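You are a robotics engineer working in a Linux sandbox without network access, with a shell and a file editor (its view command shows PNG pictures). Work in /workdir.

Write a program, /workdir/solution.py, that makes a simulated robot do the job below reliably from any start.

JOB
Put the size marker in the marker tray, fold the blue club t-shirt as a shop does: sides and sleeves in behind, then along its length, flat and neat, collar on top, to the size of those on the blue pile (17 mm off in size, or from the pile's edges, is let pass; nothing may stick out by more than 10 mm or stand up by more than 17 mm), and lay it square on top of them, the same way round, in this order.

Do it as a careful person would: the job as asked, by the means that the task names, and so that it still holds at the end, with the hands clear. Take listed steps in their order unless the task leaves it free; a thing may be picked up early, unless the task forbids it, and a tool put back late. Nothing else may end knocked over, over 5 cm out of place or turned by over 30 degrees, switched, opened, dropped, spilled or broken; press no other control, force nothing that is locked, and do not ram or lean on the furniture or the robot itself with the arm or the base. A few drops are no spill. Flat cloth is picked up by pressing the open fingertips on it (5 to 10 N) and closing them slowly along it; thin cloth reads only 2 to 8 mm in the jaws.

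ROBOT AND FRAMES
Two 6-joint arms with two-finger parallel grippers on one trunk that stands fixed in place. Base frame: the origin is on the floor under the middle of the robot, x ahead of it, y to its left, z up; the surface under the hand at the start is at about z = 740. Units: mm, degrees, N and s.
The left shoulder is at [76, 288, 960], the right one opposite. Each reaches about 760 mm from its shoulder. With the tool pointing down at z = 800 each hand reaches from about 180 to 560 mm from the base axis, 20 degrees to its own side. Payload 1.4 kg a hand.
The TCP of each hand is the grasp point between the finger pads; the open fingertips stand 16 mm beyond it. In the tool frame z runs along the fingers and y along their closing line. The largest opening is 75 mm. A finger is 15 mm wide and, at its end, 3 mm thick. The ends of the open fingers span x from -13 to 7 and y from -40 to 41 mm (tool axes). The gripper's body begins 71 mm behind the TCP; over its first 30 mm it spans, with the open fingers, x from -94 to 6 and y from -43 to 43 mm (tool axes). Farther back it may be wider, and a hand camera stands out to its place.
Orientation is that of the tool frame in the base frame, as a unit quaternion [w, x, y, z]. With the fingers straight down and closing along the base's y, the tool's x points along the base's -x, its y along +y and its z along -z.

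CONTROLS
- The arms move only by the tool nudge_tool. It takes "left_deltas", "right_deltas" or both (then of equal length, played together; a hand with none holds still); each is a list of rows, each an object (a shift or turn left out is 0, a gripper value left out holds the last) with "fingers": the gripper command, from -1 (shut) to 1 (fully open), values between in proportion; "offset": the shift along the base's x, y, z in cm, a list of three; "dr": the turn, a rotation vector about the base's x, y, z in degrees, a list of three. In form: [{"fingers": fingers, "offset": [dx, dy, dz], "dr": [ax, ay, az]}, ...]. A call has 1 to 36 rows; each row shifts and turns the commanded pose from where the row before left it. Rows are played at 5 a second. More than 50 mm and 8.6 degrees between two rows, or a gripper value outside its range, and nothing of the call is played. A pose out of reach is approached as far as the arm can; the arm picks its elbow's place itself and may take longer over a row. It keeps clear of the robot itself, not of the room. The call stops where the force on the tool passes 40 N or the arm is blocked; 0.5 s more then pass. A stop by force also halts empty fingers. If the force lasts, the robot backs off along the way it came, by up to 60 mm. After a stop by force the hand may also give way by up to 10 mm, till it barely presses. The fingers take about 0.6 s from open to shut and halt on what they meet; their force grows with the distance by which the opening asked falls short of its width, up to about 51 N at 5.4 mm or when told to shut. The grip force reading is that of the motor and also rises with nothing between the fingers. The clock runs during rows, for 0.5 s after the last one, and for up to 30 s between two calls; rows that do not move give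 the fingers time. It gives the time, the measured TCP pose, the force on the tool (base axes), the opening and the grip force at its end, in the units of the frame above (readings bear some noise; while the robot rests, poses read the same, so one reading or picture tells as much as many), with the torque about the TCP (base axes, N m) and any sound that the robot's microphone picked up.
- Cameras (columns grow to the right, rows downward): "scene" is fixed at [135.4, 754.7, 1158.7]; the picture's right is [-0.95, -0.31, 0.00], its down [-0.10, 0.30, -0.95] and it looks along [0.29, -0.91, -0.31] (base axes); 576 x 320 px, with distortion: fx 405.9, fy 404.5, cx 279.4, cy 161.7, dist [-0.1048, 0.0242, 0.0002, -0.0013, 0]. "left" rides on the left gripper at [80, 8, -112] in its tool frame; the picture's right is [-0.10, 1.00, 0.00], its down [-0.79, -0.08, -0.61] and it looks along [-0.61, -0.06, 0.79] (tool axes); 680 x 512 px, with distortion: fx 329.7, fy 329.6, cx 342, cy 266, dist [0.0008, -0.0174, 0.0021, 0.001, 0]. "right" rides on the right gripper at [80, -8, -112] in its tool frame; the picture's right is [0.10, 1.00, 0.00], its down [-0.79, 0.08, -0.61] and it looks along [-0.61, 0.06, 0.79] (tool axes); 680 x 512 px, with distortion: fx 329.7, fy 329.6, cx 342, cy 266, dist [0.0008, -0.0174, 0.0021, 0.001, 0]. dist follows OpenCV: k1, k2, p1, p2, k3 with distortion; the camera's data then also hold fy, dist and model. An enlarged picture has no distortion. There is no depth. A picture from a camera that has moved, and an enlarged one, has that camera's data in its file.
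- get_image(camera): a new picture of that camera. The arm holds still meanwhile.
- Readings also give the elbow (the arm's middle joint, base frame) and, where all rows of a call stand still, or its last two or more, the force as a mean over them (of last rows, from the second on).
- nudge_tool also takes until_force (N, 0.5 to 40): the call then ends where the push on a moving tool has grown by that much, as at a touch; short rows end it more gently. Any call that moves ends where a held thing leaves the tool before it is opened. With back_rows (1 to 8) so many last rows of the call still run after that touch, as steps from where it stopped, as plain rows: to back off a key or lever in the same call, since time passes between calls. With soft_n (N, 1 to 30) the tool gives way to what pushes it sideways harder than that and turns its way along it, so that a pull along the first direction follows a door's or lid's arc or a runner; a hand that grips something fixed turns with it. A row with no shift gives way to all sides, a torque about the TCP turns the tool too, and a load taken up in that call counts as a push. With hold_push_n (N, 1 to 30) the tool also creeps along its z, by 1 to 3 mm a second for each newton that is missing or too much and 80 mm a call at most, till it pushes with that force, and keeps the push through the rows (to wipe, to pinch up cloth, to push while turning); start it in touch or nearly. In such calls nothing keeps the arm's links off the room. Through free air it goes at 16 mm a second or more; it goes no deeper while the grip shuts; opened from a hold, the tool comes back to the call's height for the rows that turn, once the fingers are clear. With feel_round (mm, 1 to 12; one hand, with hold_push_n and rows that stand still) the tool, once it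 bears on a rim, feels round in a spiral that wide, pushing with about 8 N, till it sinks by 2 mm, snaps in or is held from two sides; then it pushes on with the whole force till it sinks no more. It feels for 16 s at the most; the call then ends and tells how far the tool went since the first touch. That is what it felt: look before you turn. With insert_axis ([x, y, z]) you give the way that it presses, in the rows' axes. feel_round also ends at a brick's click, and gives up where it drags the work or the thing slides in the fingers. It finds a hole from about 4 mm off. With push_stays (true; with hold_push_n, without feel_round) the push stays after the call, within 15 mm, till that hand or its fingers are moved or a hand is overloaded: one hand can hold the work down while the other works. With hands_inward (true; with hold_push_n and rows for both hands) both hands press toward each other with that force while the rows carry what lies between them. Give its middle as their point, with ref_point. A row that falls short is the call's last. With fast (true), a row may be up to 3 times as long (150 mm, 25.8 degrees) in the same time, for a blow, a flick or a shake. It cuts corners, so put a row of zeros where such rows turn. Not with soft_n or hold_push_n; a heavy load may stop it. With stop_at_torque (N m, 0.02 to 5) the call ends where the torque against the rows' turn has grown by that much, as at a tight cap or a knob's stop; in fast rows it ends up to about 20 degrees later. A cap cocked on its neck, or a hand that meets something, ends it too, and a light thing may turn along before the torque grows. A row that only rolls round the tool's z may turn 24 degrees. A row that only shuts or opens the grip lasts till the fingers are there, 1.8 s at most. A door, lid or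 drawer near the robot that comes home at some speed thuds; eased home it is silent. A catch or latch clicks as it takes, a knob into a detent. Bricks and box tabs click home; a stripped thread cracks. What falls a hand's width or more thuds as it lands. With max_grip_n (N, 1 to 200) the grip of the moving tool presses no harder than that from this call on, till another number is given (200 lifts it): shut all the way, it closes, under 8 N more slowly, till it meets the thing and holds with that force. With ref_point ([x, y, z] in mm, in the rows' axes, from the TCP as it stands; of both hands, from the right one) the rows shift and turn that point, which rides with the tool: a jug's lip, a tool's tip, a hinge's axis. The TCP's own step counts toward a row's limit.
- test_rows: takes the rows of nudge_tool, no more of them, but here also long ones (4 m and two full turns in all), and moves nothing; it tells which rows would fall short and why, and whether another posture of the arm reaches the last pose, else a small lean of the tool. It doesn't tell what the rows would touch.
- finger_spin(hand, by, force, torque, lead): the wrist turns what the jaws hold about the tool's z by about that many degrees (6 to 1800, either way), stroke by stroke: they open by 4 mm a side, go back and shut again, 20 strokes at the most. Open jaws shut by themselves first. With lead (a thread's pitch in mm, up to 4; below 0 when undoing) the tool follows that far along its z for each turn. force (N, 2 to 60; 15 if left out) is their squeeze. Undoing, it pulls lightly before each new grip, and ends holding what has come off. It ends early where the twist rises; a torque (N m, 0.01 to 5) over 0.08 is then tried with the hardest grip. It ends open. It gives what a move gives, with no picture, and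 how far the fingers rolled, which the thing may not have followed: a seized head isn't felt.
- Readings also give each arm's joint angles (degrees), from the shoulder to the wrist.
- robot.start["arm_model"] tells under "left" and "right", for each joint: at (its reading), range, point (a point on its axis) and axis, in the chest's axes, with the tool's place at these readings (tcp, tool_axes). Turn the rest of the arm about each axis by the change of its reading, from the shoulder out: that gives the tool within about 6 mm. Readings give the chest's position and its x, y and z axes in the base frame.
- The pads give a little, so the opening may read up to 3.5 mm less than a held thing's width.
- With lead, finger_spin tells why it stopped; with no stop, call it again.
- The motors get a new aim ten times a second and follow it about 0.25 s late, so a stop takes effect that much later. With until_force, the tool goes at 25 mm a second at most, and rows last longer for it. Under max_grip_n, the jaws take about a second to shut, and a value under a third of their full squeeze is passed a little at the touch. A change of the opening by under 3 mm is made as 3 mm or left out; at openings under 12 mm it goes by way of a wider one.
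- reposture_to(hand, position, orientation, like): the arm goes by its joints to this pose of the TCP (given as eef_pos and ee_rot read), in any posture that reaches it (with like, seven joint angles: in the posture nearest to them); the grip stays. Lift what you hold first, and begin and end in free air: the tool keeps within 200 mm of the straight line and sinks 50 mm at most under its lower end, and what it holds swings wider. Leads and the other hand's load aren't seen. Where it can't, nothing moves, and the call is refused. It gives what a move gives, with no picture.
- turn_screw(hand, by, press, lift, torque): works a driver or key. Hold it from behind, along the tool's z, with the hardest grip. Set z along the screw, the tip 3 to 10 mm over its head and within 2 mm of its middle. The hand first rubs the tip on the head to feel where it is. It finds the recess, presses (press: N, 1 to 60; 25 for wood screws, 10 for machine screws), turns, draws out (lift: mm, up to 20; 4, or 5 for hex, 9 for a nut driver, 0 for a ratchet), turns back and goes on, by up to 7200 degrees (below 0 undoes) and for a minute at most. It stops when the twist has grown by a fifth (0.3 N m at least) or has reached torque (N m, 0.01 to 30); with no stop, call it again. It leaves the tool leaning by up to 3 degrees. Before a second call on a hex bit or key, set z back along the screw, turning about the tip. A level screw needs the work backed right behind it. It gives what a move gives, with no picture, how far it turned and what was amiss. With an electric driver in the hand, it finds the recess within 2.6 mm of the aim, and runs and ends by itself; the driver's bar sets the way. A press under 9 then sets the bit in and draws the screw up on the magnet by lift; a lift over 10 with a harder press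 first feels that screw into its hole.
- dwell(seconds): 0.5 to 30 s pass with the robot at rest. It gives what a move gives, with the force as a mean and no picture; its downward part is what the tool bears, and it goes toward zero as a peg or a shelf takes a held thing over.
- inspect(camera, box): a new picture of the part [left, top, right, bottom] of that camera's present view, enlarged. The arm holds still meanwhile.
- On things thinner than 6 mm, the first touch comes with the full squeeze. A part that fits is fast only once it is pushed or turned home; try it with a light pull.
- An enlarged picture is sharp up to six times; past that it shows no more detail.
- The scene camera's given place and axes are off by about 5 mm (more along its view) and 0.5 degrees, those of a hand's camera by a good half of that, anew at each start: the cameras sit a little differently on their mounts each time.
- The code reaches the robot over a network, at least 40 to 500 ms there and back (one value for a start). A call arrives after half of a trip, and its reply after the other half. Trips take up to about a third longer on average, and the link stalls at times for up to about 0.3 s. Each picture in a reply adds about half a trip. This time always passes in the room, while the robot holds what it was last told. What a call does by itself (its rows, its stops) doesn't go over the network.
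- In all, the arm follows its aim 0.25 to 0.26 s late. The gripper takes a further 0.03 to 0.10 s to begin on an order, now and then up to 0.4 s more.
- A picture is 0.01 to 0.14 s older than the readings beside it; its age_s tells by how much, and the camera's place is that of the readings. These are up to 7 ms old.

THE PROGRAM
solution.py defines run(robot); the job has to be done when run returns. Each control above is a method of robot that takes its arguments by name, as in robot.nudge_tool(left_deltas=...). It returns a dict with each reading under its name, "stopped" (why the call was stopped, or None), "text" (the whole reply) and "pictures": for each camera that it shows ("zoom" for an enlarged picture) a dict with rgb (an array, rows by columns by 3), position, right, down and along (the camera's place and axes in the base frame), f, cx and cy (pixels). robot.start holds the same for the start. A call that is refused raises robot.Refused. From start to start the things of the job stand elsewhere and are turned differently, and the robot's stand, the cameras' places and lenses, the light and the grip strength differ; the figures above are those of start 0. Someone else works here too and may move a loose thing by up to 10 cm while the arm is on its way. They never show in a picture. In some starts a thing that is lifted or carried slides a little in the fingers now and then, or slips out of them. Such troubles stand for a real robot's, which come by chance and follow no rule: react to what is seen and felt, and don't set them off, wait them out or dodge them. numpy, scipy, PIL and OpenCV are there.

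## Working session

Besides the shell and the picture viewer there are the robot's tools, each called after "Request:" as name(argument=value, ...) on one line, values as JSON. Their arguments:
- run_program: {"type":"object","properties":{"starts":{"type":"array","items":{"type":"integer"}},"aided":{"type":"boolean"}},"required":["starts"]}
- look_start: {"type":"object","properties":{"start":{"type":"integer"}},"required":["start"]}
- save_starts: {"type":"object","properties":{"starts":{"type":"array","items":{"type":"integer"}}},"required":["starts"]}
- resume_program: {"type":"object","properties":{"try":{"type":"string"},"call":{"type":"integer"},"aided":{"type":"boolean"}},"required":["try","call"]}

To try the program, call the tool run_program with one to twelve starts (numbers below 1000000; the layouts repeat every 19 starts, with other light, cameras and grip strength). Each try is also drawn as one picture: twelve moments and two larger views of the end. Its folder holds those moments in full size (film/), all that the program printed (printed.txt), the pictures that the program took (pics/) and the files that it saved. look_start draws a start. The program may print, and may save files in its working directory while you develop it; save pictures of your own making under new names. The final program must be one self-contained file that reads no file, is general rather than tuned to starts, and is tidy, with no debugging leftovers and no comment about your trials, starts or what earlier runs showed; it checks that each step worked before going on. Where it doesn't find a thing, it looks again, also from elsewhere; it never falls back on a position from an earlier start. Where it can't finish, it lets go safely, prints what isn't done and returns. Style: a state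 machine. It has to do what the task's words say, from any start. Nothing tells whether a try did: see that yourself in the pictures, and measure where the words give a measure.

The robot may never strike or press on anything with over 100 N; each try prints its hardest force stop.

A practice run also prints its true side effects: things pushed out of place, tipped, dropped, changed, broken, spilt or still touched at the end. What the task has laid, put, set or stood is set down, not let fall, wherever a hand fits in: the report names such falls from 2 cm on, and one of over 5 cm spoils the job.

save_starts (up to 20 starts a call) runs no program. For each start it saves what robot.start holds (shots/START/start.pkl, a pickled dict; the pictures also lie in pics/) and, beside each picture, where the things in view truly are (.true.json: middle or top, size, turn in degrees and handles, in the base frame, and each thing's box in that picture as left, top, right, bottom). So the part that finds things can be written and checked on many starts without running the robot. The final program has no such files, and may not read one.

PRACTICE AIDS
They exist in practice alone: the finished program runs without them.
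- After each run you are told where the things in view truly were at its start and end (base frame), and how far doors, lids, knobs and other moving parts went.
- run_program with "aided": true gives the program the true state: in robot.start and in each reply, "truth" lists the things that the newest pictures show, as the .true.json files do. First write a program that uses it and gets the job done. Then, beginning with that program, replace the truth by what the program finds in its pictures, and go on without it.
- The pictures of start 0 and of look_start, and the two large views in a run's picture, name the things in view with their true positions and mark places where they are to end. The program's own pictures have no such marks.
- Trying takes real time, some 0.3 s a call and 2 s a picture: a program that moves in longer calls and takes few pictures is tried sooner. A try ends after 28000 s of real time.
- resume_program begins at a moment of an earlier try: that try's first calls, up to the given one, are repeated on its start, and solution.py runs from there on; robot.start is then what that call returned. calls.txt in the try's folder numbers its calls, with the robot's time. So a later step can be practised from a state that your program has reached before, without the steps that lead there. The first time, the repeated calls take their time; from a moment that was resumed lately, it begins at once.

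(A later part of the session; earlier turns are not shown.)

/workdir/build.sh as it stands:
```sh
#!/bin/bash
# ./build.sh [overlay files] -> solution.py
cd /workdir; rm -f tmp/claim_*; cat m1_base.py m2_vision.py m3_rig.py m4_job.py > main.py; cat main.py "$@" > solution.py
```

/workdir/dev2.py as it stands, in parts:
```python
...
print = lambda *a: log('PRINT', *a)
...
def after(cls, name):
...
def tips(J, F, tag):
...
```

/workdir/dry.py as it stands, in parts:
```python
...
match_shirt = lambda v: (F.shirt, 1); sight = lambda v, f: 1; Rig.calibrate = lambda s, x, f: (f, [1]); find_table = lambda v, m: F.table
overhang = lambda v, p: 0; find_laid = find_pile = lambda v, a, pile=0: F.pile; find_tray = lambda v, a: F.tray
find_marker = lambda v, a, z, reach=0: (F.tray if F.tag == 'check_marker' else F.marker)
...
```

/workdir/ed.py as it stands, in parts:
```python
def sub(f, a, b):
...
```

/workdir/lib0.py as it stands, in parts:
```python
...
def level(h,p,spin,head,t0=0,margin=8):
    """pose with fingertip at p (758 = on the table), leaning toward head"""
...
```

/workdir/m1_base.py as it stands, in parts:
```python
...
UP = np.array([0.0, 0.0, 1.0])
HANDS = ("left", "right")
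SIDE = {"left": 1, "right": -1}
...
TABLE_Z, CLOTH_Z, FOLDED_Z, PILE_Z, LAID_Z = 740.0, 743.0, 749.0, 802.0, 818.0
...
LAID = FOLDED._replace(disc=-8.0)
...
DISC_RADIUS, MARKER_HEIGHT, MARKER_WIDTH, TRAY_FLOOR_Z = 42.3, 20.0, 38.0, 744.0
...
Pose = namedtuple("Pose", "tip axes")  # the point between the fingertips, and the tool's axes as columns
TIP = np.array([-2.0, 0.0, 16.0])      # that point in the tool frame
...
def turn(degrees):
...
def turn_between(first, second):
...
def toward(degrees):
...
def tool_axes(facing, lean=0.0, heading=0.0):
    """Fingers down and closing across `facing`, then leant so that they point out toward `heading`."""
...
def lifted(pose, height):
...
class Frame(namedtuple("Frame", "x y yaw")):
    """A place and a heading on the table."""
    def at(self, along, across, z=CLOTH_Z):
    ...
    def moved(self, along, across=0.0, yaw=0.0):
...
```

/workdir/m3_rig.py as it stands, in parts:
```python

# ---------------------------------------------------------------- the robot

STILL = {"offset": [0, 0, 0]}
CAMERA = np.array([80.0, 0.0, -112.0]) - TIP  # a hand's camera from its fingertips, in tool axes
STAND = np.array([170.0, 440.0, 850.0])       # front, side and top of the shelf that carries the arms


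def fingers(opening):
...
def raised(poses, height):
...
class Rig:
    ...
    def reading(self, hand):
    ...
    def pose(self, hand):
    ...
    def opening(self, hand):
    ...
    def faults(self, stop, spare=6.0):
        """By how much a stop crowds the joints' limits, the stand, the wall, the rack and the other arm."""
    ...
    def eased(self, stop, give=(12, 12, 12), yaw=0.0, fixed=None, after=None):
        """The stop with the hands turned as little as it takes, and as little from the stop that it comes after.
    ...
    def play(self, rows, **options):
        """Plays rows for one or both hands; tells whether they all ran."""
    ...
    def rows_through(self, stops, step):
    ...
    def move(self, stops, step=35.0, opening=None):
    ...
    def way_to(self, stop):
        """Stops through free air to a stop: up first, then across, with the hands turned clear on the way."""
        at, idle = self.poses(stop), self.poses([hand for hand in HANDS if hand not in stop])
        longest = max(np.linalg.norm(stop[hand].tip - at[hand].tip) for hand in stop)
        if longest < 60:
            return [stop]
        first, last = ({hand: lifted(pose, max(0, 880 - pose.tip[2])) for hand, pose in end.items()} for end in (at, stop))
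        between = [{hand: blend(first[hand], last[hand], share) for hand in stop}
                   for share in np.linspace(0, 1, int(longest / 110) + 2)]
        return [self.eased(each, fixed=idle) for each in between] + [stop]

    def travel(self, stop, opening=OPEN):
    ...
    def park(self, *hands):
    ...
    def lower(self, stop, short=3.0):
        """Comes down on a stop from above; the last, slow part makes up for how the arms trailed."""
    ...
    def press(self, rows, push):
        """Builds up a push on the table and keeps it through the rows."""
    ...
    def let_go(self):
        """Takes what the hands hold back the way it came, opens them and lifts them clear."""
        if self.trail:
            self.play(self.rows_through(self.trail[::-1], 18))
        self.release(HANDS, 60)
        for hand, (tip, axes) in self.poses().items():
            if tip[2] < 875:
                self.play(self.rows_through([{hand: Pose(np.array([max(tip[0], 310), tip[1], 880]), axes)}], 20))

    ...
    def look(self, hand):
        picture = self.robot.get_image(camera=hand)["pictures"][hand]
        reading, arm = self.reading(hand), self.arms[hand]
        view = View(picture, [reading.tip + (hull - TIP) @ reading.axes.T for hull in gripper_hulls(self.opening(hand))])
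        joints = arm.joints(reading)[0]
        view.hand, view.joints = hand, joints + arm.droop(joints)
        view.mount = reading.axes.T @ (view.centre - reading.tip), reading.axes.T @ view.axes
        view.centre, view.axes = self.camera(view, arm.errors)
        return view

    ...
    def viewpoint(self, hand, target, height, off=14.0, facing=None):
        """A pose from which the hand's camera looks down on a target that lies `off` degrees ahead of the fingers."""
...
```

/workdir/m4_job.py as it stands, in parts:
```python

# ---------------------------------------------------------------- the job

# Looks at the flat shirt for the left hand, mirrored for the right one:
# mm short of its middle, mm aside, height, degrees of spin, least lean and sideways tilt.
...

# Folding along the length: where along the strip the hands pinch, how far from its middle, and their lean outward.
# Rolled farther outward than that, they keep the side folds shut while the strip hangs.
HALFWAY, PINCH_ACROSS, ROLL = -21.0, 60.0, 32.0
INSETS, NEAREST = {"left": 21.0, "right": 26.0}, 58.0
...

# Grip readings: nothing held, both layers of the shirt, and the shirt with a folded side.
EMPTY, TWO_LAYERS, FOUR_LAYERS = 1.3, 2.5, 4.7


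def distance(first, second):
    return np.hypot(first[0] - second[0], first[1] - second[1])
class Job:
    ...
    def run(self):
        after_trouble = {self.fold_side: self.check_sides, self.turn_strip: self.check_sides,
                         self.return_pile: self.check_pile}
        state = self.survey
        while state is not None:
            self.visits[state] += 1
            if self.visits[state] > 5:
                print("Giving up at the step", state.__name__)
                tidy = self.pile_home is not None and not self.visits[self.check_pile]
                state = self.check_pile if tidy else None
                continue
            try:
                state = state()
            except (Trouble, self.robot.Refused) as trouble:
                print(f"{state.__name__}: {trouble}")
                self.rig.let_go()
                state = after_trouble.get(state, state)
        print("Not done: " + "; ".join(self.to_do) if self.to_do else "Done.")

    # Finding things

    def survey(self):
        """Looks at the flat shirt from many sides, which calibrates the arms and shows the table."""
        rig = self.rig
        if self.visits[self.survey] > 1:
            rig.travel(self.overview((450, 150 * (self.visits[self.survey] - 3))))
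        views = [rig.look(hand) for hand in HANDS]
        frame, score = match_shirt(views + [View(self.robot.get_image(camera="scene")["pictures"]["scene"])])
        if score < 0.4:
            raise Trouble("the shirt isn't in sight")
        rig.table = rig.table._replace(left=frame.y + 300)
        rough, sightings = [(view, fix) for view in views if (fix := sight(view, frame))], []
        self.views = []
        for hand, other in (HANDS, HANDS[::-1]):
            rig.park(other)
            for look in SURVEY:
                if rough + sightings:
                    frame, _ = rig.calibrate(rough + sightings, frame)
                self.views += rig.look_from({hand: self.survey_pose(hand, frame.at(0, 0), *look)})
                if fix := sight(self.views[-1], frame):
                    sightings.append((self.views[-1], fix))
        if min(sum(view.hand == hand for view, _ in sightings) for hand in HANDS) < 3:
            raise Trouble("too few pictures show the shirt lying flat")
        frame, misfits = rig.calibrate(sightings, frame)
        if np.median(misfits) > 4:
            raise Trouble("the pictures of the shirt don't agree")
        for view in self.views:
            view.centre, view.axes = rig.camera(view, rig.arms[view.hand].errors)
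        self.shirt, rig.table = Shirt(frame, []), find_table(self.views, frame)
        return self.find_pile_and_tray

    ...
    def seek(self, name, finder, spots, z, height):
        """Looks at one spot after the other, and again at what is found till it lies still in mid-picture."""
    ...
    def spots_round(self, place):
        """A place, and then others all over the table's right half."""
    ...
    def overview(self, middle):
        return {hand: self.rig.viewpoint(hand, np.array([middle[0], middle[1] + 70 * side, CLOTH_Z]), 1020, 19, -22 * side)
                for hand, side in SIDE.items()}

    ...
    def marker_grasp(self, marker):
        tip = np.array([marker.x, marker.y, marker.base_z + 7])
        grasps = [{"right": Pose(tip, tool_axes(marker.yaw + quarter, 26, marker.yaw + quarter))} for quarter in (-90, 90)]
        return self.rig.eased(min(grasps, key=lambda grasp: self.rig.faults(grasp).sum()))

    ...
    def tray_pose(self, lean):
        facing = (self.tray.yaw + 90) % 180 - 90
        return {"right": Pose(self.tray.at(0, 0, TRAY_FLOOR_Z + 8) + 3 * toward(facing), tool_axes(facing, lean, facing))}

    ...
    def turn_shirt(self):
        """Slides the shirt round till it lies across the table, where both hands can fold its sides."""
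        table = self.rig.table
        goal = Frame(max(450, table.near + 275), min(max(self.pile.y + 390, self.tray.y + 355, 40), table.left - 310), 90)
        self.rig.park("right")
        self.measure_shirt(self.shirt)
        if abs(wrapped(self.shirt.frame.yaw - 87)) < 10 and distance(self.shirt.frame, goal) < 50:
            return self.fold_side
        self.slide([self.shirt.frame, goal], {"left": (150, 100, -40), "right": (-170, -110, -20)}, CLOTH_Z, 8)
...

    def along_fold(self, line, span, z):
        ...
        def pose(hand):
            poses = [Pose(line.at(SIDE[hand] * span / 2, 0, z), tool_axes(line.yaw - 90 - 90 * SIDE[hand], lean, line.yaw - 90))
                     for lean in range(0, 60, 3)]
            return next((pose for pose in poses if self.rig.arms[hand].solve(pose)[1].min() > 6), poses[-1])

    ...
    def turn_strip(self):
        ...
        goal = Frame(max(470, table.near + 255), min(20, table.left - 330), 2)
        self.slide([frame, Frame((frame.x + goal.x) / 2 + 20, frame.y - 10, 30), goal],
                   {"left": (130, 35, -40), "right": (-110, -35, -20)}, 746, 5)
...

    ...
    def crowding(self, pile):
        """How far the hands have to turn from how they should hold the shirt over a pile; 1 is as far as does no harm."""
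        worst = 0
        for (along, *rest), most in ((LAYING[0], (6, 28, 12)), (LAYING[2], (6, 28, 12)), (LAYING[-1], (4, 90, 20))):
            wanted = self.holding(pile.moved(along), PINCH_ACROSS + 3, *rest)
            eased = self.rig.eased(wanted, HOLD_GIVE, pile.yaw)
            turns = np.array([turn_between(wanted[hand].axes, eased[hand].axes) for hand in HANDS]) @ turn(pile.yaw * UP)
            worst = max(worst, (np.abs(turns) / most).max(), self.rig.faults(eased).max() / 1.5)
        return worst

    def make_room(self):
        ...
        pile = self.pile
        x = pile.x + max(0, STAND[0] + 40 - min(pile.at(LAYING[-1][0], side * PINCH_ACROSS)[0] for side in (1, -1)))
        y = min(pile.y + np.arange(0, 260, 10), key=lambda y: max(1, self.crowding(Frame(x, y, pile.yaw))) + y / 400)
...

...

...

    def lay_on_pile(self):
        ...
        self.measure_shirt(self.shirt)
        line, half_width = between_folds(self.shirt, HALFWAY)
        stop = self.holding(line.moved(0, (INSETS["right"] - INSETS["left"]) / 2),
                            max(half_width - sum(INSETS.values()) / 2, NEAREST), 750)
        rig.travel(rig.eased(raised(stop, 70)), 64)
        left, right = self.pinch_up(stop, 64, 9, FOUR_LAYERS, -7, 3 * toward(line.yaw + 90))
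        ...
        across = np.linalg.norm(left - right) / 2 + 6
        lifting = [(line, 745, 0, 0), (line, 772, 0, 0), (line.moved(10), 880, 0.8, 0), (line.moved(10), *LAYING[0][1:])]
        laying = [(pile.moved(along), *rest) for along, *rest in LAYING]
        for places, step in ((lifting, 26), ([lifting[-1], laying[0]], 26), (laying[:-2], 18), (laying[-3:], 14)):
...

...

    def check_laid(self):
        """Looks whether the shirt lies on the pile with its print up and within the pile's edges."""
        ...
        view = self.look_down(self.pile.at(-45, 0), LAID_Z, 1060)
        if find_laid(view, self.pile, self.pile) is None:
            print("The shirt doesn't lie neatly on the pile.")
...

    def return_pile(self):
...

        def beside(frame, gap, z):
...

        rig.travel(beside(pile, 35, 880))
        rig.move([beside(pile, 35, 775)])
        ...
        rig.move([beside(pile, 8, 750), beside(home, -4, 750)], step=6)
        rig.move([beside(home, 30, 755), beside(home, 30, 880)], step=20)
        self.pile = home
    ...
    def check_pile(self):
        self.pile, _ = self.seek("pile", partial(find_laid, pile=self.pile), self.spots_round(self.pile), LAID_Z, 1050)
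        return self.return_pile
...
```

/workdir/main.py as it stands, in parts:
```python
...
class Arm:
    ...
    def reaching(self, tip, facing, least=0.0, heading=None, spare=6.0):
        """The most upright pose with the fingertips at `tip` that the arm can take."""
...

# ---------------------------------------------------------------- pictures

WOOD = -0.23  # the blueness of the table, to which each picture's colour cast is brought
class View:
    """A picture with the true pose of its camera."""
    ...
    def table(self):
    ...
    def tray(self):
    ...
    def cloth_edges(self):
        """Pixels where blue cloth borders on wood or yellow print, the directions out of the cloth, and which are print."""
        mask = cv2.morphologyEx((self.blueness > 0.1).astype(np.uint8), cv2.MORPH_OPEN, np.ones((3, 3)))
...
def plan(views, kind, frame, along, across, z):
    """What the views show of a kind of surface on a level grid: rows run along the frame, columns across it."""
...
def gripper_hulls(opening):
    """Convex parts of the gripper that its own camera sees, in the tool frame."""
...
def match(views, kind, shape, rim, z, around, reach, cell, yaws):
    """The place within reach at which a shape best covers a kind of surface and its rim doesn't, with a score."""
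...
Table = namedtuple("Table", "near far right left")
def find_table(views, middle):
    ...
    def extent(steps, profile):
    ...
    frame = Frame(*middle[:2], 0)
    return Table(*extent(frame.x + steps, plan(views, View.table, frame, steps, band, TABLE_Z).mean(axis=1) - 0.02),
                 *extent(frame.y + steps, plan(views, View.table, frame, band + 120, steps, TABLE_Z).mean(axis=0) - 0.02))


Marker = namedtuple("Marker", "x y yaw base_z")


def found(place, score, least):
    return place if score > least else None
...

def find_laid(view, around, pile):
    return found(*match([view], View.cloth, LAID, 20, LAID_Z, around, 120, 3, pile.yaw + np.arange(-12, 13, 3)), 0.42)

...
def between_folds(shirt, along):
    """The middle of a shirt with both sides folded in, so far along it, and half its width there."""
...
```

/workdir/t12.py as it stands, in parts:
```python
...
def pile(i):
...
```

```bash
cd /workdir && mkdir -p keep && cp m1_base.py m2_vision.py m3_rig.py m4_job.py keep/ && python3 - <<'E'
from ed import sub
sub('m2_vision.py','''# ---------------------------------------------------------------- pictures''','''
# ---------------------------------------------------------------- pictures''')
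sub('m2_vision.py','''        """Pixels where blue cloth borders on wood or yellow print, the directions out of the cloth, and which are print."""''',
'''        """Pixels where blue cloth meets wood or yellow print, the directions out of it, and which are print."""''')
sub('m2_vision.py','''    return Table(*extent(frame.x + steps, plan(views, View.table, frame, steps, band, TABLE_Z).mean(axis=1) - 0.02),
                 *extent(frame.y + steps, plan(views, View.table, frame, band + 120, steps, TABLE_Z).mean(axis=0) - 0.02))''',
'''    ahead = plan(views, View.table, frame, steps, band, TABLE_Z).mean(axis=1)
    aside = plan(views, View.table, frame, band + 120, steps, TABLE_Z).mean(axis=0)
    return Table(*extent(frame.x + steps, ahead - 0.02), *extent(frame.y + steps, aside - 0.02))''')
sub('m2_vision.py','''Marker = namedtuple("Marker", "x y yaw base_z")


def found(''','''def found(''')
sub('m2_vision.py','''def find_laid(view, around, pile):
    return found(*match([view], View.cloth, LAID, 20, LAID_Z, around, 120, 3, pile.yaw + np.arange(-12, 13, 3)), 0.42)''',
'''def find_laid(view, around, yaw):
    """The shirt on top of the pile, which points about that way."""
    return found(*match([view], View.cloth, LAID, 20, LAID_Z, around, 120, 3, yaw + np.arange(-12, 13, 3)), 0.42)''')
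sub('m3_rig.py','''
# ---------------------------------------------------------------- the robot''','''

# ---------------------------------------------------------------- the robot''')
sub('m3_rig.py','''        first, last = ({hand: lifted(pose, max(0, 880 - pose.tip[2])) for hand, pose in end.items()} for end in (at, stop))''',
'''        first, last = ({hand: lifted(pose, max(0, FREE_Z - pose.tip[2])) for hand, pose in end.items()}
                       for end in (at, stop))''')
sub('m3_rig.py','''STAND = np.array([170.0, 440.0, 850.0])       # front, side and top of the shelf that carries the arms
''','''STAND = np.array([170.0, 440.0, 850.0])       # front, side and top of the shelf that carries the arms
FREE_Z = 880.0                                # from here up the fingertips clear all that is on the table
''')
sub('m3_rig.py','''            if tip[2] < 875:
                self.play(self.rows_through([{hand: Pose(np.array([max(tip[0], 310), tip[1], 880]), axes)}], 20))''',
'''            if tip[2] < FREE_Z - 5:
                self.play(self.rows_through([{hand: Pose(np.array([max(tip[0], 310), tip[1], FREE_Z]), axes)}], 20))''')
sub('m3_rig.py','''        view = View(picture, [reading.tip + (hull - TIP) @ reading.axes.T for hull in gripper_hulls(self.opening(hand))])''',
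'''        hulls = gripper_hulls(self.opening(hand))
        view = View(picture, [reading.tip + (hull - TIP) @ reading.axes.T for hull in hulls])''')

f='m4_job.py'
sub(f,'''
# ---------------------------------------------------------------- the job''','''

# ---------------------------------------------------------------- the job''')
s=open(f).read()
a=s.index('# Folding along the length: where along'); b=s.index('# Grip readings')
s=s[:a]+'''# Folding along the length: where along the strip the hands pinch, how far in from its edges, and how far from its
# middle line they usually are and have to be at least.
HALFWAY, INSETS = -21.0, {"left": 21.0, "right": 26.0}
USUAL_ACROSS, LEAST_ACROSS = 60.0, 58.0
# Degrees by which the hands lean outward as they pinch, roll farther outward to keep the side folds shut while the
# strip hangs, and pitch toward the robot to lay the fold level.
LEANS, ROLL, PITCH = {"left": 43.0, "right": 5.0}, 32.0, 25.0
HOLD_GIVE = (4, 30, 6)  # degrees that the hands may roll, pitch and yaw out of each other's and the wall's way
# The way that draws the hanging hem over the pile's far edge and lays the strip down toward its near edge:
# mm along the pile, height, and the shares of roll and pitch.
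LAYING = [(138, 1025, 1, 0), (138, 975, 1, 0), (72, 970, 1, 0), (8, 937, 0.7, 0.2), (-53, 880, 0.2, 0.7),
          (-84, 840, 0, 1), (-95, 822, 0, 1)]
LEAVING = [(-15, 30), (-12, 60), (-5, 93)]  # the way off the fold from there: mm along the pile and up

'''+s[b:]
open(f,'w').write(s)
sub(f,'''EMPTY, TWO_LAYERS, FOUR_LAYERS = 1.3, 2.5, 4.7
''','''EMPTY, TWO_LAYERS, FOUR_LAYERS = 1.3, 2.5, 4.7

Marker = namedtuple("Marker", "x y yaw base_z")
''')
sub(f,'''                state = after_trouble.get(state, state)
        print(''','''                state = after_trouble.get(state, state)
        if self.pile_home is not None and distance(self.pile, self.pile_home) > 45:
            self.to_do.append("push the pile back to its place")
        print(''')
sub(f,'''        return {hand: self.rig.viewpoint(hand, np.array([middle[0], middle[1] + 70 * side, CLOTH_Z]), 1020, 19, -22 * side)
                for hand, side in SIDE.items()}''',
'''        """The stop from which each hand sees its half of the shirt."""
        targets = {hand: np.array([middle[0], middle[1] + 70 * side, CLOTH_Z]) for hand, side in SIDE.items()}
        return {hand: self.rig.viewpoint(hand, targets[hand], 1020, 19, -22 * side) for hand, side in SIDE.items()}''')
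sub(f,'''        grasps = [{"right": Pose(tip, tool_axes(marker.yaw + quarter, 26, marker.yaw + quarter))} for quarter in (-90, 90)]''',
'''        grasps = [{"right": Pose(tip, tool_axes(facing, 26, facing))} for facing in (marker.yaw - 90, marker.yaw + 90)]''')
sub(f,'''        return {"right": Pose(self.tray.at(0, 0, TRAY_FLOOR_Z + 8) + 3 * toward(facing), tool_axes(facing, lean, facing))}''',
'''        tip = self.tray.at(0, 0, TRAY_FLOOR_Z + 8) + 3 * toward(facing)
        return {"right": Pose(tip, tool_axes(facing, lean, facing))}''')
sub(f,'''        goal = Frame(max(450, table.near + 275), min(max(self.pile.y + 390, self.tray.y + 355, 40), table.left - 310), 90)''',
'''        clear_y = max(self.pile.y + 390, self.tray.y + 355, 40)
        goal = Frame(max(450, table.near + 275), min(clear_y, table.left - 310), 90)''')
sub(f,'''            poses = [Pose(line.at(SIDE[hand] * span / 2, 0, z), tool_axes(line.yaw - 90 - 90 * SIDE[hand], lean, line.yaw - 90))
                     for lean in range(0, 60, 3)]''',
'''            tip, facing = line.at(SIDE[hand] * span / 2, 0, z), line.yaw - 90 - 90 * SIDE[hand]
            poses = [Pose(tip, tool_axes(facing, lean, line.yaw - 90)) for lean in range(0, 60, 3)]''')
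sub(f,'''frame.y - 10, 30), goal],''','''frame.y - 10, frame.yaw / 3), goal],''')
sub(f,'''        """How far the hands have to turn from how they should hold the shirt over a pile; 1 is as far as does no harm."""''',
'''        """How far the hands have to turn from how they should hold the shirt over a pile; up to 1 does no harm."""''')
sub(f,'''            turns = np.array([turn_between(wanted[hand].axes, eased[hand].axes) for hand in HANDS]) @ turn(pile.yaw * UP)
            worst = max(worst, (np.abs(turns) / most).max(), self.rig.faults(eased).max() / 1.5)''',
'''            turns = np.array([turn_between(wanted[hand].axes, eased[hand].axes) for hand in HANDS])
            worst = max(worst, (np.abs(turns @ turn(pile.yaw * UP)) / most).max(), self.rig.faults(eased).max() / 1.5)''')
sub(f,'PINCH_ACROSS + 3','USUAL_ACROSS + 3'); sub(f,'side * PINCH_ACROSS','side * USUAL_ACROSS'); sub(f,', NEAREST), 750)',', LEAST_ACROSS), 750)')
sub(f,'''        line, half_width = between_folds(self.shirt, HALFWAY)
''','''        line, half_width = between_folds(self.shirt, HALFWAY)
        if abs(line.yaw) > 25:
            return self.turn_strip
''')
sub(f,'''        lifting = [(line, 745, 0, 0), (line, 772, 0, 0), (line.moved(10), 880, 0.8, 0), (line.moved(10), *LAYING[0][1:])]''',
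'''        lifting = [(line, 745, 0, 0), (line, 772, 0, 0), (line.moved(10), 880, 0.8, 0),
                   (line.moved(10), *LAYING[0][1:])]''')
s=open(f).read()
a=s.index('        rig = self.rig\n        if min(pose.tip[2] for pose in rig.poses()'); b=s.index('    def check_laid')
s=s[:a]+'''        rig, yaw = self.rig, self.pile.yaw
        if min(pose.tip[2] for pose in rig.poses().values()) > FREE_Z - 5:
            return self.check_laid
        stops = [{hand: Pose(Frame(*tip[:2], yaw).at(along, 3 * SIDE[hand], tip[2] + up), axes)
                  for hand, (tip, axes) in rig.poses().items()} for along, up in LEAVING]
        rig.move([rig.eased(stop, HOLD_GIVE, yaw) for stop in stops], step=18)
        return self.withdraw

'''+s[b:]
open(f,'w').write(s)
sub(f,'find_laid(view, self.pile, self.pile) is None','find_laid(view, self.pile, self.pile.yaw) is None')
sub(f,'''        self.pile, _ = self.seek("pile", partial(find_laid, pile=self.pile), self.spots_round(self.pile), LAID_Z, 1050)''',
'''        finder = partial(find_laid, yaw=self.pile.yaw)
        self.pile, _ = self.seek("pile", finder, self.spots_round(self.pile), LAID_Z, 1050)''')
sub(f,'beside(pile, 35, 880)','beside(pile, 35, FREE_Z)'); sub(f,'beside(home, 30, 880)','beside(home, 30, FREE_Z)')
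sub('dry.py','lambda v, a, pile=0:','lambda v, a, yaw=0:')
E
./build.sh; awk 'length>120{print FILENAME": "FNR": "length}' main.py; grep -n -B3 -A1 '^# -------' main.py | cut -c1-70; grep -n "line.yaw\|FOUND" runs/037_start13[4-8]/log.txt | grep "FOUND [5-9]" | cut -c1-140; nproc; (for g in 0,1,2,3,4 5,6,7,8 9,10,11,12,13 14,15,16,17,18; do python3 dry.py $g > tmp/dry_$g.txt 2>&1 & done; wait; cat tmp/dry_0,1,2,3,4.txt tmp/dry_5,6,7,8.txt tmp/dry_9,10,11,12,13.txt tmp/dry_14,15,16,17,18.txt | grep -v '^Done' | cut -c1-230)
```

```text
48-    """A step that could not be done."""
49-
50-
51:# ---------------------------------------------------------------- 
52-
--
108-        return np.asarray(points) @ turn(self.yaw * UP)[:2, :2].T 
109-
110-
111:# ----------------------------------------------------------------
112-
--
226-
227-
228-
229:# ----------------------------------------------------------------
230-
--
341-    return [finger, finger * [1, -1, 1], body]
342-
343-
344:# ----------------------------------------------------------------
345-
--
482-    return shirt.frame.moved(along, (left + right) / 2, shirt.fold
483-
484-
485:# ----------------------------------------------------------------
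486-
--
549-
550-
551-
552:# ----------------------------------------------------------------
553-
--
817-
818-
819-
820:# ----------------------------------------------------------------
821-
runs/037_start134/log.txt:114:FOUND 5 [475.4  28.6   2.1] [ 88.7  94.9 -90.6  83.7] off [ 5.4  8.6 -3.9]
runs/037_start135/log.txt:108:FOUND 5 [470.4  28.3   0.5] [ 89.1  91.9 -87.9  82.7] off [ 0.4  8.3 -5.5]
runs/037_start136/log.txt:98:FOUND 5 [474.6  27.8   2.6] [ 88.2  90.6 -88.2  83.2] off [ 4.6  7.8 -3.4]
runs/037_start137/log.txt:109:FOUND 5 [489.7  25.1   2. ] [ 88.7  92.2 -88.6  83.9] off [ 9.1  5.1 -4. ]
runs/037_start138/log.txt:114:FOUND 5 [477.8  26.8   3.9] [ 87.8  91.4 -92.5  79.6] off [ 7.8  6.8 -2.1]
2
== 0 calls 946 rows 946 cpu 28 room 2 turn_shir[-23.  42.] lay_on_pi[-36.  35.] withdraw[-36.  36.] check_lai[-36.  37.]
== 1 calls 954 rows 954 cpu 28 room 2 turn_shir[-23.  38.] withdraw[-34.  81.] check_lai[-34.  55.]
== 2 calls 935 rows 935 cpu 24 room 2 turn_shir[-24.  32.] lay_on_pi[-36.  25.] withdraw[-35.  22.] check_lai[-36.  14.] return_pi[-28.  32.]
== 3 calls 864 rows 864 cpu 15 room 1 lay_on_pi[-36.  68.] withdraw[-36. 118.] check_lai[-36. 104.]
== 4 calls 873 rows 873 cpu 10 room 1 withdraw[-33. 170.] check_lai[-33. 171.]
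== 5 calls 952 rows 952 cpu 24 room 2 turn_shir[-23.  38.] lay_on_pi[-36.  35.] withdraw[-36.  36.] check_lai[-36.  11.] return_pi[-28.  35.]
== 6 calls 944 rows 944 cpu 18 room 2 turn_shir[-23.  42.] lay_on_pi[-36.  11.] withdraw[-33.  11.] check_lai[-33.  11.] return_pi[-25.  31.]
== 7 calls 865 rows 865 cpu 13 room 1 lay_on_pi[-33.  65.] withdraw[-36.  61.] check_lai[-36.  66.]
== 8 calls 995 rows 995 cpu 38 room 2 check_lai[-35. 273.] return_pile[ 19.  -1. 235.  74. 127.  77.]
== 9 calls 872 rows 872 cpu 18 room 1 lay_on_pi[-36.  73.] withdraw[-36. 139.] check_lai[-36. 110.]
== 10 calls 952 rows 952 cpu 17 room 2 lay_on_pi[-36.  66.] withdraw[-37. 105.] check_lai[-36. 104.]
== 11 calls 949 rows 949 cpu 31 room 2 withdraw[-30. 129.] check_lai[-30. 118.]
== 12 calls 953 rows 953 cpu 21 room 2 lay_on_pi[-31.  71.] withdraw[-36.  60.] check_lai[-36.  68.]
== 13 calls 871 rows 871 cpu 14 room 1 lay_on_pi[-36.  68.] check_lai[-34.  95.] check_laid[ 15.  -3.  54.  68.  61. 105.]
== 14 calls 982 rows 982 cpu 29 room 2 withdraw[-33. 166.] check_lai[-32. 161.]
== 15 calls 954 rows 954 cpu 27 room 2 lay_on_pi[-36.  63.] withdraw[-36. 139.] check_lai[-36. 105.]
== 16 calls 939 rows 939 cpu 23 room 2 turn_shir[-23.  43.] lay_on_pi[-36.  23.] withdraw[-36.  25.] check_lai[-36.  28.] return_pi[-26.  39.]
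== 17 calls 857 rows 857 cpu 17 room 1 check_lai[-33. 122.]
== 18 calls 863 rows 863 cpu 9 room 1 
```

```bash
cd /workdir && for f in m2_vision.py m3_rig.py m4_job.py; do sed -i '1{/^$/d}' $f; done; ./build.sh; grep -n -B3 '^# -------' main.py | cut -c1-40 | tail -20
cat > v6.py <<'E'

VARIANTS = [dict(PAT=1), dict(PAT=0), dict(PAT=2)]
@after(Job, 'withdraw')
def _(J, r):
    if r != J.check_laid or not PAT: return
    rig = J.rig; rig.park('left')
    for s, t in ([(-25, 0), (-95, 0)] if PAT == 1 else [(-95, 0), (10, 0)]):
        on = {'right': rig.arms['right'].reaching(J.pile.at(s, t, 832), 0, heading=0)}
        on = rig.eased(on)
        rig.travel(rig.eased(raised(on, 55)), 60); rig.lower(on, 1); rig.press({'right': [STILL]*3}, 7); rig.move([raised(rig.poses(['right']), 55)], step=15)
        tips(J, J.pile, f'pat{s}')
E
./build.sh dev2.py v6.py; python3 -c "print([ (n, n%19) for n in (154,157,158,168,160,152,153,165,166,162,177,164)])"
```

```text
--
340-    return [finger, finger * [1, -1,
341-
342-
343:# ----------------------------------
--
481-    return shirt.frame.moved(along, 
482-
483-
484:# ----------------------------------
--
547-
548-
549-
550:# ----------------------------------
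--
814-        return Frame(*x[:3]), misfit
815-
816-
817:# ----------------------------------
[(154, 2), (157, 5), (158, 6), (168, 16), (160, 8), (152, 0), (153, 1), (165, 13), (166, 14), (162, 10), (177, 6), (164, 12)]
```

Request:
run_program(starts=[152,153,154,157,158,160,162,164,165,166,168,177], aided=true)

```text
start 152: the program ran to its end; ended at 379 s after 184 calls; force stops 0; side effects: none; picture: runs/038_start152/film.png
truly, at the start (base frame, mm): size marker middle [284.0, -279.0, 812.0], turned -88.0 degrees; tray top [555.0, -275.0, 744.0], turned -90.0 degrees; blue club t-shirt middle [505.0, 131.0, 742.0], its own corners (two of the hem, then the upper outer ends) [[273.0, 297.0, 742.0], [274.0, -36.0, 742.0], [621.0, -121.0, 743.0], [619.0, 384.0, 743.0]], the middle of its top edge [708.0, 132.0, 742.0], 100% lying open; folded club t-shirt middle [330.0, -278.0, 792.0], turned -88.0 degrees; folded club t-shirt middle [337.0, -271.0, 771.0], turned -87.0 degrees; folded club t-shirt middle [331.0, -279.0, 750.0], turned -90.0 degrees; marker tray middle [555.0, -275.0, 748.0], turned -90.0 degrees
truly, at the end (base frame, mm): size marker middle [554.0, -279.0, 754.0], turned 1.0 degrees; tray top [555.0, -275.0, 744.0], turned -90.0 degrees; blue club t-shirt middle [309.0, -291.0, 814.0], its own corners (two of the hem, then the upper outer ends) [[395.0, -235.0, 806.0], [388.0, -311.0, 812.0], [356.0, -246.0, 815.0], [388.0, -305.0, 813.0]], the middle of its top edge [430.0, -306.0, 804.0], 31% lying open; folded club t-shirt middle [322.0, -284.0, 792.0], turned -87.0 degrees; folded club t-shirt middle [330.0, -281.0, 771.0], turned -86.0 degrees; folded club t-shirt middle [325.0, -282.0, 750.0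], turned -88.0 degrees; marker tray middle [555.0, -275.0, 748.0], turned -90.0 degrees

start 153: the program ran to its end; ended at 419 s after 187 calls; force stops 0; side effects: none; picture: runs/038_start153/film.png
truly, at the start (base frame, mm): size marker middle [302.0, -280.0, 812.0], turned -77.0 degrees; tray top [555.0, -275.0, 744.0], turned -90.0 degrees; blue club t-shirt middle [430.0, 162.0, 742.0], its own corners (two of the hem, then the upper outer ends) [[184.0, 307.0, 742.0], [215.0, -25.0, 742.0], [568.0, -78.0, 743.0], [521.0, 424.0, 743.0]], the middle of its top edge [632.0, 181.0, 742.0], 100% lying open; folded club t-shirt middle [347.0, -270.0, 792.0], turned -76.0 degrees; folded club t-shirt middle [352.0, -261.0, 771.0], turned -75.0 degrees; folded club t-shirt middle [348.0, -266.0, 750.0], turned -78.0 degrees; marker tray middle [555.0, -275.0, 748.0], turned -90.0 degrees
truly, at the end (base frame, mm): size marker middle [552.0, -275.0, 754.0], turned 1.0 degrees; tray top [555.0, -275.0, 744.0], turned -90.0 degrees; blue club t-shirt middle [326.0, -278.0, 815.0], its own corners (two of the hem, then the upper outer ends) [[399.0, -208.0, 812.0], [416.0, -274.0, 812.0], [355.0, -210.0, 818.0], [377.0, -255.0, 808.0]], the middle of its top edge [450.0, -264.0, 804.0], 29% lying open; folded club t-shirt middle [343.0, -274.0, 792.0], turned -76.0 degrees; folded club t-shirt middle [353.0, -270.0, 771.0], turned -74.0 degrees; folded club t-shirt middle [349.0, -271.0, 750.0], turned -77.0 degrees; marker tray middle [555.0, -275.0, 748.0], turned -90.0 degrees

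start 154: the program ran to its end; ended at 386 s after 185 calls; force stops 0; side effects: none; picture: runs/038_start154/film.png
truly, at the start (base frame, mm): size marker middle [253.0, -257.0, 812.0], turned -92.0 degrees; tray top [505.0, -275.0, 744.0], turned -90.0 degrees; blue club t-shirt middle [412.0, 132.0, 742.0], its own corners (two of the hem, then the upper outer ends) [[180.0, 298.0, 742.0], [181.0, -35.0, 742.0], [528.0, -120.0, 743.0], [526.0, 385.0, 743.0]], the middle of its top edge [615.0, 133.0, 742.0], 100% lying open; folded club t-shirt middle [299.0, -260.0, 792.0], turned -92.0 degrees; folded club t-shirt middle [304.0, -256.0, 771.0], turned -91.0 degrees; folded club t-shirt middle [298.0, -264.0, 750.0], turned -94.0 degrees; marker tray middle [505.0, -275.0, 748.0], turned -90.0 degrees
truly, at the end (base frame, mm): size marker middle [507.0, -278.0, 754.0], turned -180.0 degrees; tray top [505.0, -275.0, 744.0], turned -90.0 degrees; blue club t-shirt middle [291.0, -262.0, 815.0], its own corners (two of the hem, then the upper outer ends) [[385.0, -203.0, 806.0], [375.0, -298.0, 810.0], [338.0, -211.0, 816.0], [350.0, -247.0, 807.0]], the middle of its top edge [412.0, -275.0, 804.0], 29% lying open; folded club t-shirt middle [304.0, -263.0, 792.0], turned -93.0 degrees; folded club t-shirt middle [307.0, -262.0, 771.0], turned -92.0 degrees; folded club t-shirt middle [301.0, -263.0, 750.0], turned -94.0 degrees; marker tray middle [505.0, -275.0, 748.0], turned -90.0 degrees

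start 157: the program ran to its end; ended at 423 s after 177 calls; force stops 0; side effects: none; picture: runs/038_start157/film.png
truly, at the start (base frame, mm): size marker middle [255.0, -299.0, 812.0], turned -87.0 degrees; tray top [505.0, -275.0, 744.0], turned -90.0 degrees; blue club t-shirt middle [429.0, 168.0, 742.0], its own corners (two of the hem, then the upper outer ends) [[202.0, 340.0, 742.0], [194.0, 7.0, 742.0], [538.0, -87.0, 743.0], [550.0, 417.0, 743.0]], the middle of its top edge [632.0, 163.0, 742.0], 100% lying open; folded club t-shirt middle [300.0, -297.0, 792.0], turned -87.0 degrees; folded club t-shirt middle [307.0, -289.0, 771.0], turned -86.0 degrees; folded club t-shirt middle [302.0, -297.0, 750.0], turned -88.0 degrees; marker tray middle [505.0, -275.0, 748.0], turned -90.0 degrees
truly, at the end (base frame, mm): size marker middle [500.0, -278.0, 754.0], turned -1.0 degrees; tray top [505.0, -275.0, 744.0], turned -90.0 degrees; blue club t-shirt middle [312.0, -306.0, 815.0], its own corners (two of the hem, then the upper outer ends) [[397.0, -246.0, 807.0], [402.0, -338.0, 808.0], [357.0, -251.0, 815.0], [376.0, -284.0, 808.0]], the middle of its top edge [430.0, -315.0, 804.0], 28% lying open; folded club t-shirt middle [323.0, -305.0, 792.0], turned -86.0 degrees; folded club t-shirt middle [329.0, -297.0, 771.0], turned -84.0 degrees; folded club t-shirt middle [324.0, -298.0, 750.0], turned -86.0 degrees; marker tray middle [505.0, -275.0, 748.0], turned -90.0 degrees

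start 158: the program ran to its end; ended at 423 s after 184 calls; force stops 0; side effects: none; picture: runs/038_start158/film.png
truly, at the start (base frame, mm): size marker middle [256.0, -283.0, 812.0], turned -97.0 degrees; tray top [505.0, -275.0, 744.0], turned -90.0 degrees; blue club t-shirt middle [464.0, 171.0, 742.0], its own corners (two of the hem, then the upper outer ends) [[187.0, 241.0, 742.0], [309.0, -69.0, 742.0], [663.0, -22.0, 743.0], [478.0, 448.0, 743.0]], the middle of its top edge [653.0, 245.0, 742.0], 100% lying open; folded club t-shirt middle [301.0, -289.0, 792.0], turned -97.0 degrees; folded club t-shirt middle [307.0, -290.0, 771.0], turned -96.0 degrees; folded club t-shirt middle [301.0, -297.0, 750.0], turned -98.0 degrees; marker tray middle [505.0, -275.0, 748.0], turned -90.0 degrees
truly, at the end (base frame, mm): size marker middle [507.0, -277.0, 754.0], turned -180.0 degrees; tray top [505.0, -275.0, 744.0], turned -90.0 degrees; blue club t-shirt middle [290.0, -297.0, 815.0], its own corners (two of the hem, then the upper outer ends) [[388.0, -224.0, 808.0], [352.0, -332.0, 811.0], [347.0, -260.0, 817.0], [359.0, -280.0, 806.0]], the middle of its top edge [415.0, -319.0, 804.0], 31% lying open; folded club t-shirt middle [304.0, -293.0, 792.0], turned -96.0 degrees; folded club t-shirt middle [311.0, -299.0, 771.0], turned -96.0 degrees; folded club t-shirt middle [305.0, -298.0, 750.0], turned -97.0 degrees; marker tray middle [505.0, -275.0, 748.0], turned -90.0 degrees

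start 160: the program ran to its end; ended at 355 s after 172 calls; force stops 0; side effects: none; picture: runs/038_start160/film.png
truly, at the start (base frame, mm): size marker middle [279.0, -558.0, 812.0], turned -90.0 degrees; tray top [555.0, -525.0, 744.0], turned -90.0 degrees; blue club t-shirt middle [437.0, -112.0, 742.0], its own corners (two of the hem, then the upper outer ends) [[184.0, 19.0, 742.0], [232.0, -310.0, 742.0], [587.0, -345.0, 743.0], [514.0, 154.0, 743.0]], the middle of its top edge [638.0, -83.0, 742.0], 100% lying open; folded club t-shirt middle [324.0, -559.0, 792.0], turned -90.0 degrees; folded club t-shirt middle [332.0, -554.0, 771.0], turned -89.0 degrees; folded club t-shirt middle [324.0, -562.0, 750.0], turned -92.0 degrees; marker tray middle [555.0, -525.0, 748.0], turned -90.0 degrees
truly, at the end (base frame, mm): size marker middle [551.0, -525.0, 754.0], turned 0.0 degrees; blue club t-shirt middle [306.0, -557.0, 815.0], its own corners (two of the hem, then the upper outer ends) [[398.0, -513.0, 814.0], [389.0, -601.0, 811.0], [365.0, -541.0, 825.0], [380.0, -561.0, 808.0]], the middle of its top edge [419.0, -567.0, 804.0], 29% lying open; folded club t-shirt middle [320.0, -554.0, 792.0], turned -89.0 degrees; folded club t-shirt middle [328.0, -548.0, 771.0], turned -88.0 degrees; folded club t-shirt middle [325.0, -548.0, 750.0], turned -89.0 degrees

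start 162: the program ran to its end; ended at 361 s after 182 calls; force stops 0; side effects: none; picture: runs/038_start162/film.png
truly, at the start (base frame, mm): size marker middle [303.0, -291.0, 812.0], turned -96.0 degrees; tray top [555.0, -325.0, 744.0], turned -90.0 degrees; blue club t-shirt middle [466.0, 71.0, 742.0], its own corners (two of the hem, then the upper outer ends) [[220.0, 215.0, 742.0], [252.0, -116.0, 742.0], [604.0, -169.0, 743.0], [556.0, 334.0, 743.0]], the middle of its top edge [668.0, 91.0, 742.0], 100% lying open; folded club t-shirt middle [348.0, -297.0, 792.0], turned -96.0 degrees; folded club t-shirt middle [354.0, -296.0, 771.0], turned -95.0 degrees; folded club t-shirt middle [347.0, -304.0, 750.0], turned -98.0 degrees; marker tray middle [555.0, -325.0, 748.0], turned -90.0 degrees
truly, at the end (base frame, mm): size marker middle [558.0, -324.0, 754.0], turned -1.0 degrees; tray top [555.0, -325.0, 744.0], turned -90.0 degrees; blue club t-shirt middle [322.0, -298.0, 815.0], its own corners (two of the hem, then the upper outer ends) [[420.0, -263.0, 809.0], [392.0, -359.0, 810.0], [389.0, -262.0, 819.0], [388.0, -285.0, 809.0]], the middle of its top edge [440.0, -313.0, 804.0], 29% lying open; folded club t-shirt middle [335.0, -302.0, 792.0], turned -97.0 degrees; folded club t-shirt middle [341.0, -307.0, 771.0], turned -96.0 degrees; folded club t-shirt middle [336.0, -308.0, 750.0], turned -98.0 degrees; marker tray middle [555.0, -325.0, 748.0], turned -90.0 degrees

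start 164: the program ran to its end; ended at 419 s after 183 calls; force stops 0; side effects: none; picture: runs/038_start164/film.png
truly, at the start (base frame, mm): size marker middle [303.0, -279.0, 812.0], turned -105.0 degrees; tray top [555.0, -325.0, 744.0], turned -90.0 degrees; blue club t-shirt middle [525.0, 110.0, 742.0], its own corners (two of the hem, then the upper outer ends) [[274.0, 245.0, 742.0], [317.0, -86.0, 742.0], [672.0, -126.0, 743.0], [606.0, 375.0, 743.0]], the middle of its top edge [726.0, 136.0, 742.0], 100% lying open; folded club t-shirt middle [346.0, -291.0, 792.0], turned -105.0 degrees; folded club t-shirt middle [352.0, -293.0, 771.0], turned -104.0 degrees; folded club t-shirt middle [344.0, -296.0, 750.0], turned -106.0 degrees; marker tray middle [555.0, -325.0, 748.0], turned -90.0 degrees
truly, at the end (base frame, mm): size marker middle [556.0, -327.0, 754.0], turned -180.0 degrees; tray top [555.0, -325.0, 744.0], turned -90.0 degrees; blue club t-shirt middle [315.0, -291.0, 815.0], its own corners (two of the hem, then the upper outer ends) [[431.0, -268.0, 809.0], [397.0, -344.0, 814.0], [374.0, -256.0, 816.0], [373.0, -294.0, 807.0]], the middle of its top edge [423.0, -325.0, 804.0], 28% lying open; folded club t-shirt middle [335.0, -296.0, 792.0], turned -105.0 degrees; folded club t-shirt middle [341.0, -301.0, 771.0], turned -105.0 degrees; folded club t-shirt middle [334.0, -299.0, 750.0], turned -107.0 degrees; marker tray middle [555.0, -325.0, 748.0], turned -90.0 degrees

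start 165: the program ran to its end; ended at 344 s after 180 calls; force stops 0; side effects: cs tee is still touched; picture: runs/038_start165/film.png
truly, at the start (base frame, mm): size marker middle [251.0, -256.0, 812.0], turned -90.0 degrees; tray top [505.0, -325.0, 744.0], turned -90.0 degrees; blue club t-shirt middle [451.0, 65.0, 742.0], its own corners (two of the hem, then the upper outer ends) [[208.0, 215.0, 742.0], [232.0, -117.0, 742.0], [584.0, -178.0, 743.0], [548.0, 325.0, 743.0]], the middle of its top edge [653.0, 80.0, 742.0], 100% lying open; folded club t-shirt middle [296.0, -257.0, 792.0], turned -90.0 degrees; folded club t-shirt middle [304.0, -251.0, 771.0], turned -89.0 degrees; folded club t-shirt middle [296.0, -260.0, 750.0], turned -91.0 degrees; marker tray middle [505.0, -325.0, 748.0], turned -90.0 degrees
truly, at the end (base frame, mm): size marker middle [510.0, -327.0, 754.0], turned -180.0 degrees; tray top [505.0, -325.0, 744.0], turned -90.0 degrees; blue club t-shirt middle [207.0, -296.0, 842.0], its own corners (two of the hem, then the upper outer ends) [[295.0, -192.0, 807.0], [322.0, -306.0, 812.0], [259.0, -296.0, 820.0], [222.0, -223.0, 811.0]], the middle of its top edge [241.0, -337.0, 838.0], 21% lying open; folded club t-shirt middle [301.0, -257.0, 792.0], turned -89.0 degrees; folded club t-shirt middle [307.0, -251.0, 771.0], turned -88.0 degrees; folded club t-shirt middle [299.0, -259.0, 750.0], turned -91.0 degrees; marker tray middle [505.0, -325.0, 748.0], turned -90.0 degrees

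start 166: the program ran to its end; ended at 348 s after 174 calls; force stops 0; side effects: none; picture: runs/038_start166/film.png
truly, at the start (base frame, mm): size marker middle [348.0, -388.0, 812.0], turned -96.0 degrees; tray top [605.0, -375.0, 744.0], turned -90.0 degrees; blue club t-shirt middle [530.0, 53.0, 742.0], its own corners (two of the hem, then the upper outer ends) [[273.0, 177.0, 742.0], [331.0, -151.0, 742.0], [686.0, -176.0, 743.0], [600.0, 321.0, 743.0]], the middle of its top edge [730.0, 88.0, 742.0], 100% lying open; folded club t-shirt middle [393.0, -393.0, 792.0], turned -96.0 degrees; folded club t-shirt middle [399.0, -392.0, 771.0], turned -95.0 degrees; folded club t-shirt middle [393.0, -400.0, 750.0], turned -97.0 degrees; marker tray middle [605.0, -375.0, 748.0], turned -90.0 degrees
truly, at the end (base frame, mm): size marker middle [606.0, -378.0, 754.0], turned 1.0 degrees; tray top [605.0, -375.0, 744.0], turned -90.0 degrees; blue club t-shirt middle [366.0, -398.0, 816.0], its own corners (two of the hem, then the upper outer ends) [[457.0, -355.0, 810.0], [452.0, -427.0, 814.0], [419.0, -348.0, 821.0], [434.0, -372.0, 817.0]], the middle of its top edge [478.0, -423.0, 804.0], 28% lying open; folded club t-shirt middle [385.0, -402.0, 792.0], turned -95.0 degrees; folded club t-shirt middle [390.0, -403.0, 771.0], turned -94.0 degrees; folded club t-shirt middle [385.0, -402.0, 750.0], turned -95.0 degrees

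start 168: the program ran to its end; ended at 387 s after 190 calls; force stops 0; side effects: none; picture: runs/038_start168/film.png
truly, at the start (base frame, mm): size marker middle [274.0, -232.0, 812.0], turned -90.0 degrees; tray top [555.0, -275.0, 744.0], turned -90.0 degrees; blue club t-shirt middle [478.0, 165.0, 742.0], its own corners (two of the hem, then the upper outer ends) [[245.0, 329.0, 742.0], [248.0, -4.0, 742.0], [595.0, -86.0, 743.0], [590.0, 418.0, 743.0]], the middle of its top edge [681.0, 167.0, 742.0], 100% lying open; folded club t-shirt middle [319.0, -234.0, 792.0], turned -90.0 degrees; folded club t-shirt middle [327.0, -228.0, 771.0], turned -89.0 degrees; folded club t-shirt middle [319.0, -237.0, 750.0], turned -92.0 degrees; marker tray middle [555.0, -275.0, 748.0], turned -90.0 degrees
truly, at the end (base frame, mm): size marker middle [556.0, -275.0, 754.0], turned -179.0 degrees; tray top [555.0, -275.0, 744.0], turned -90.0 degrees; blue club t-shirt middle [303.0, -241.0, 815.0], its own corners (two of the hem, then the upper outer ends) [[383.0, -218.0, 813.0], [382.0, -283.0, 811.0], [358.0, -179.0, 824.0], [365.0, -240.0, 807.0]], the middle of its top edge [425.0, -251.0, 804.0], 29% lying open; folded club t-shirt middle [315.0, -243.0, 792.0], turned -91.0 degrees; folded club t-shirt middle [325.0, -243.0, 771.0], turned -90.0 degrees; folded club t-shirt middle [319.0, -246.0, 750.0], turned -92.0 degrees; marker tray middle [555.0, -275.0, 748.0], turned -90.0 degrees

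start 177: the program ran to its end; ended at 444 s after 199 calls; force stops 0; side effects: none; picture: runs/038_start177/film.png
truly, at the start (base frame, mm): size marker middle [256.0, -283.0, 812.0], turned -97.0 degrees; tray top [505.0, -275.0, 744.0], turned -90.0 degrees; blue club t-shirt middle [464.0, 171.0, 742.0], its own corners (two of the hem, then the upper outer ends) [[187.0, 241.0, 742.0], [309.0, -69.0, 742.0], [663.0, -22.0, 743.0], [478.0, 448.0, 743.0]], the middle of its top edge [653.0, 245.0, 742.0], 100% lying open; folded club t-shirt middle [301.0, -289.0, 792.0], turned -97.0 degrees; folded club t-shirt middle [307.0, -290.0, 771.0], turned -96.0 degrees; folded club t-shirt middle [301.0, -297.0, 750.0], turned -98.0 degrees; marker tray middle [505.0, -275.0, 748.0], turned -90.0 degrees
truly, at the end (base frame, mm): size marker middle [508.0, -277.0, 754.0], turned 179.0 degrees; tray top [505.0, -275.0, 744.0], turned -90.0 degrees; blue club t-shirt middle [292.0, -291.0, 815.0], its own corners (two of the hem, then the upper outer ends) [[378.0, -280.0, 809.0], [367.0, -350.0, 807.0], [346.0, -238.0, 822.0], [360.0, -327.0, 813.0]], the middle of its top edge [413.0, -312.0, 804.0], 29% lying open; folded club t-shirt middle [306.0, -294.0, 792.0], turned -97.0 degrees; folded club t-shirt middle [310.0, -299.0, 771.0], turned -96.0 degrees; folded club t-shirt middle [304.0, -299.0, 750.0], turned -98.0 degrees; marker tray middle [505.0, -275.0, 748.0], turned -90.0 degrees
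```

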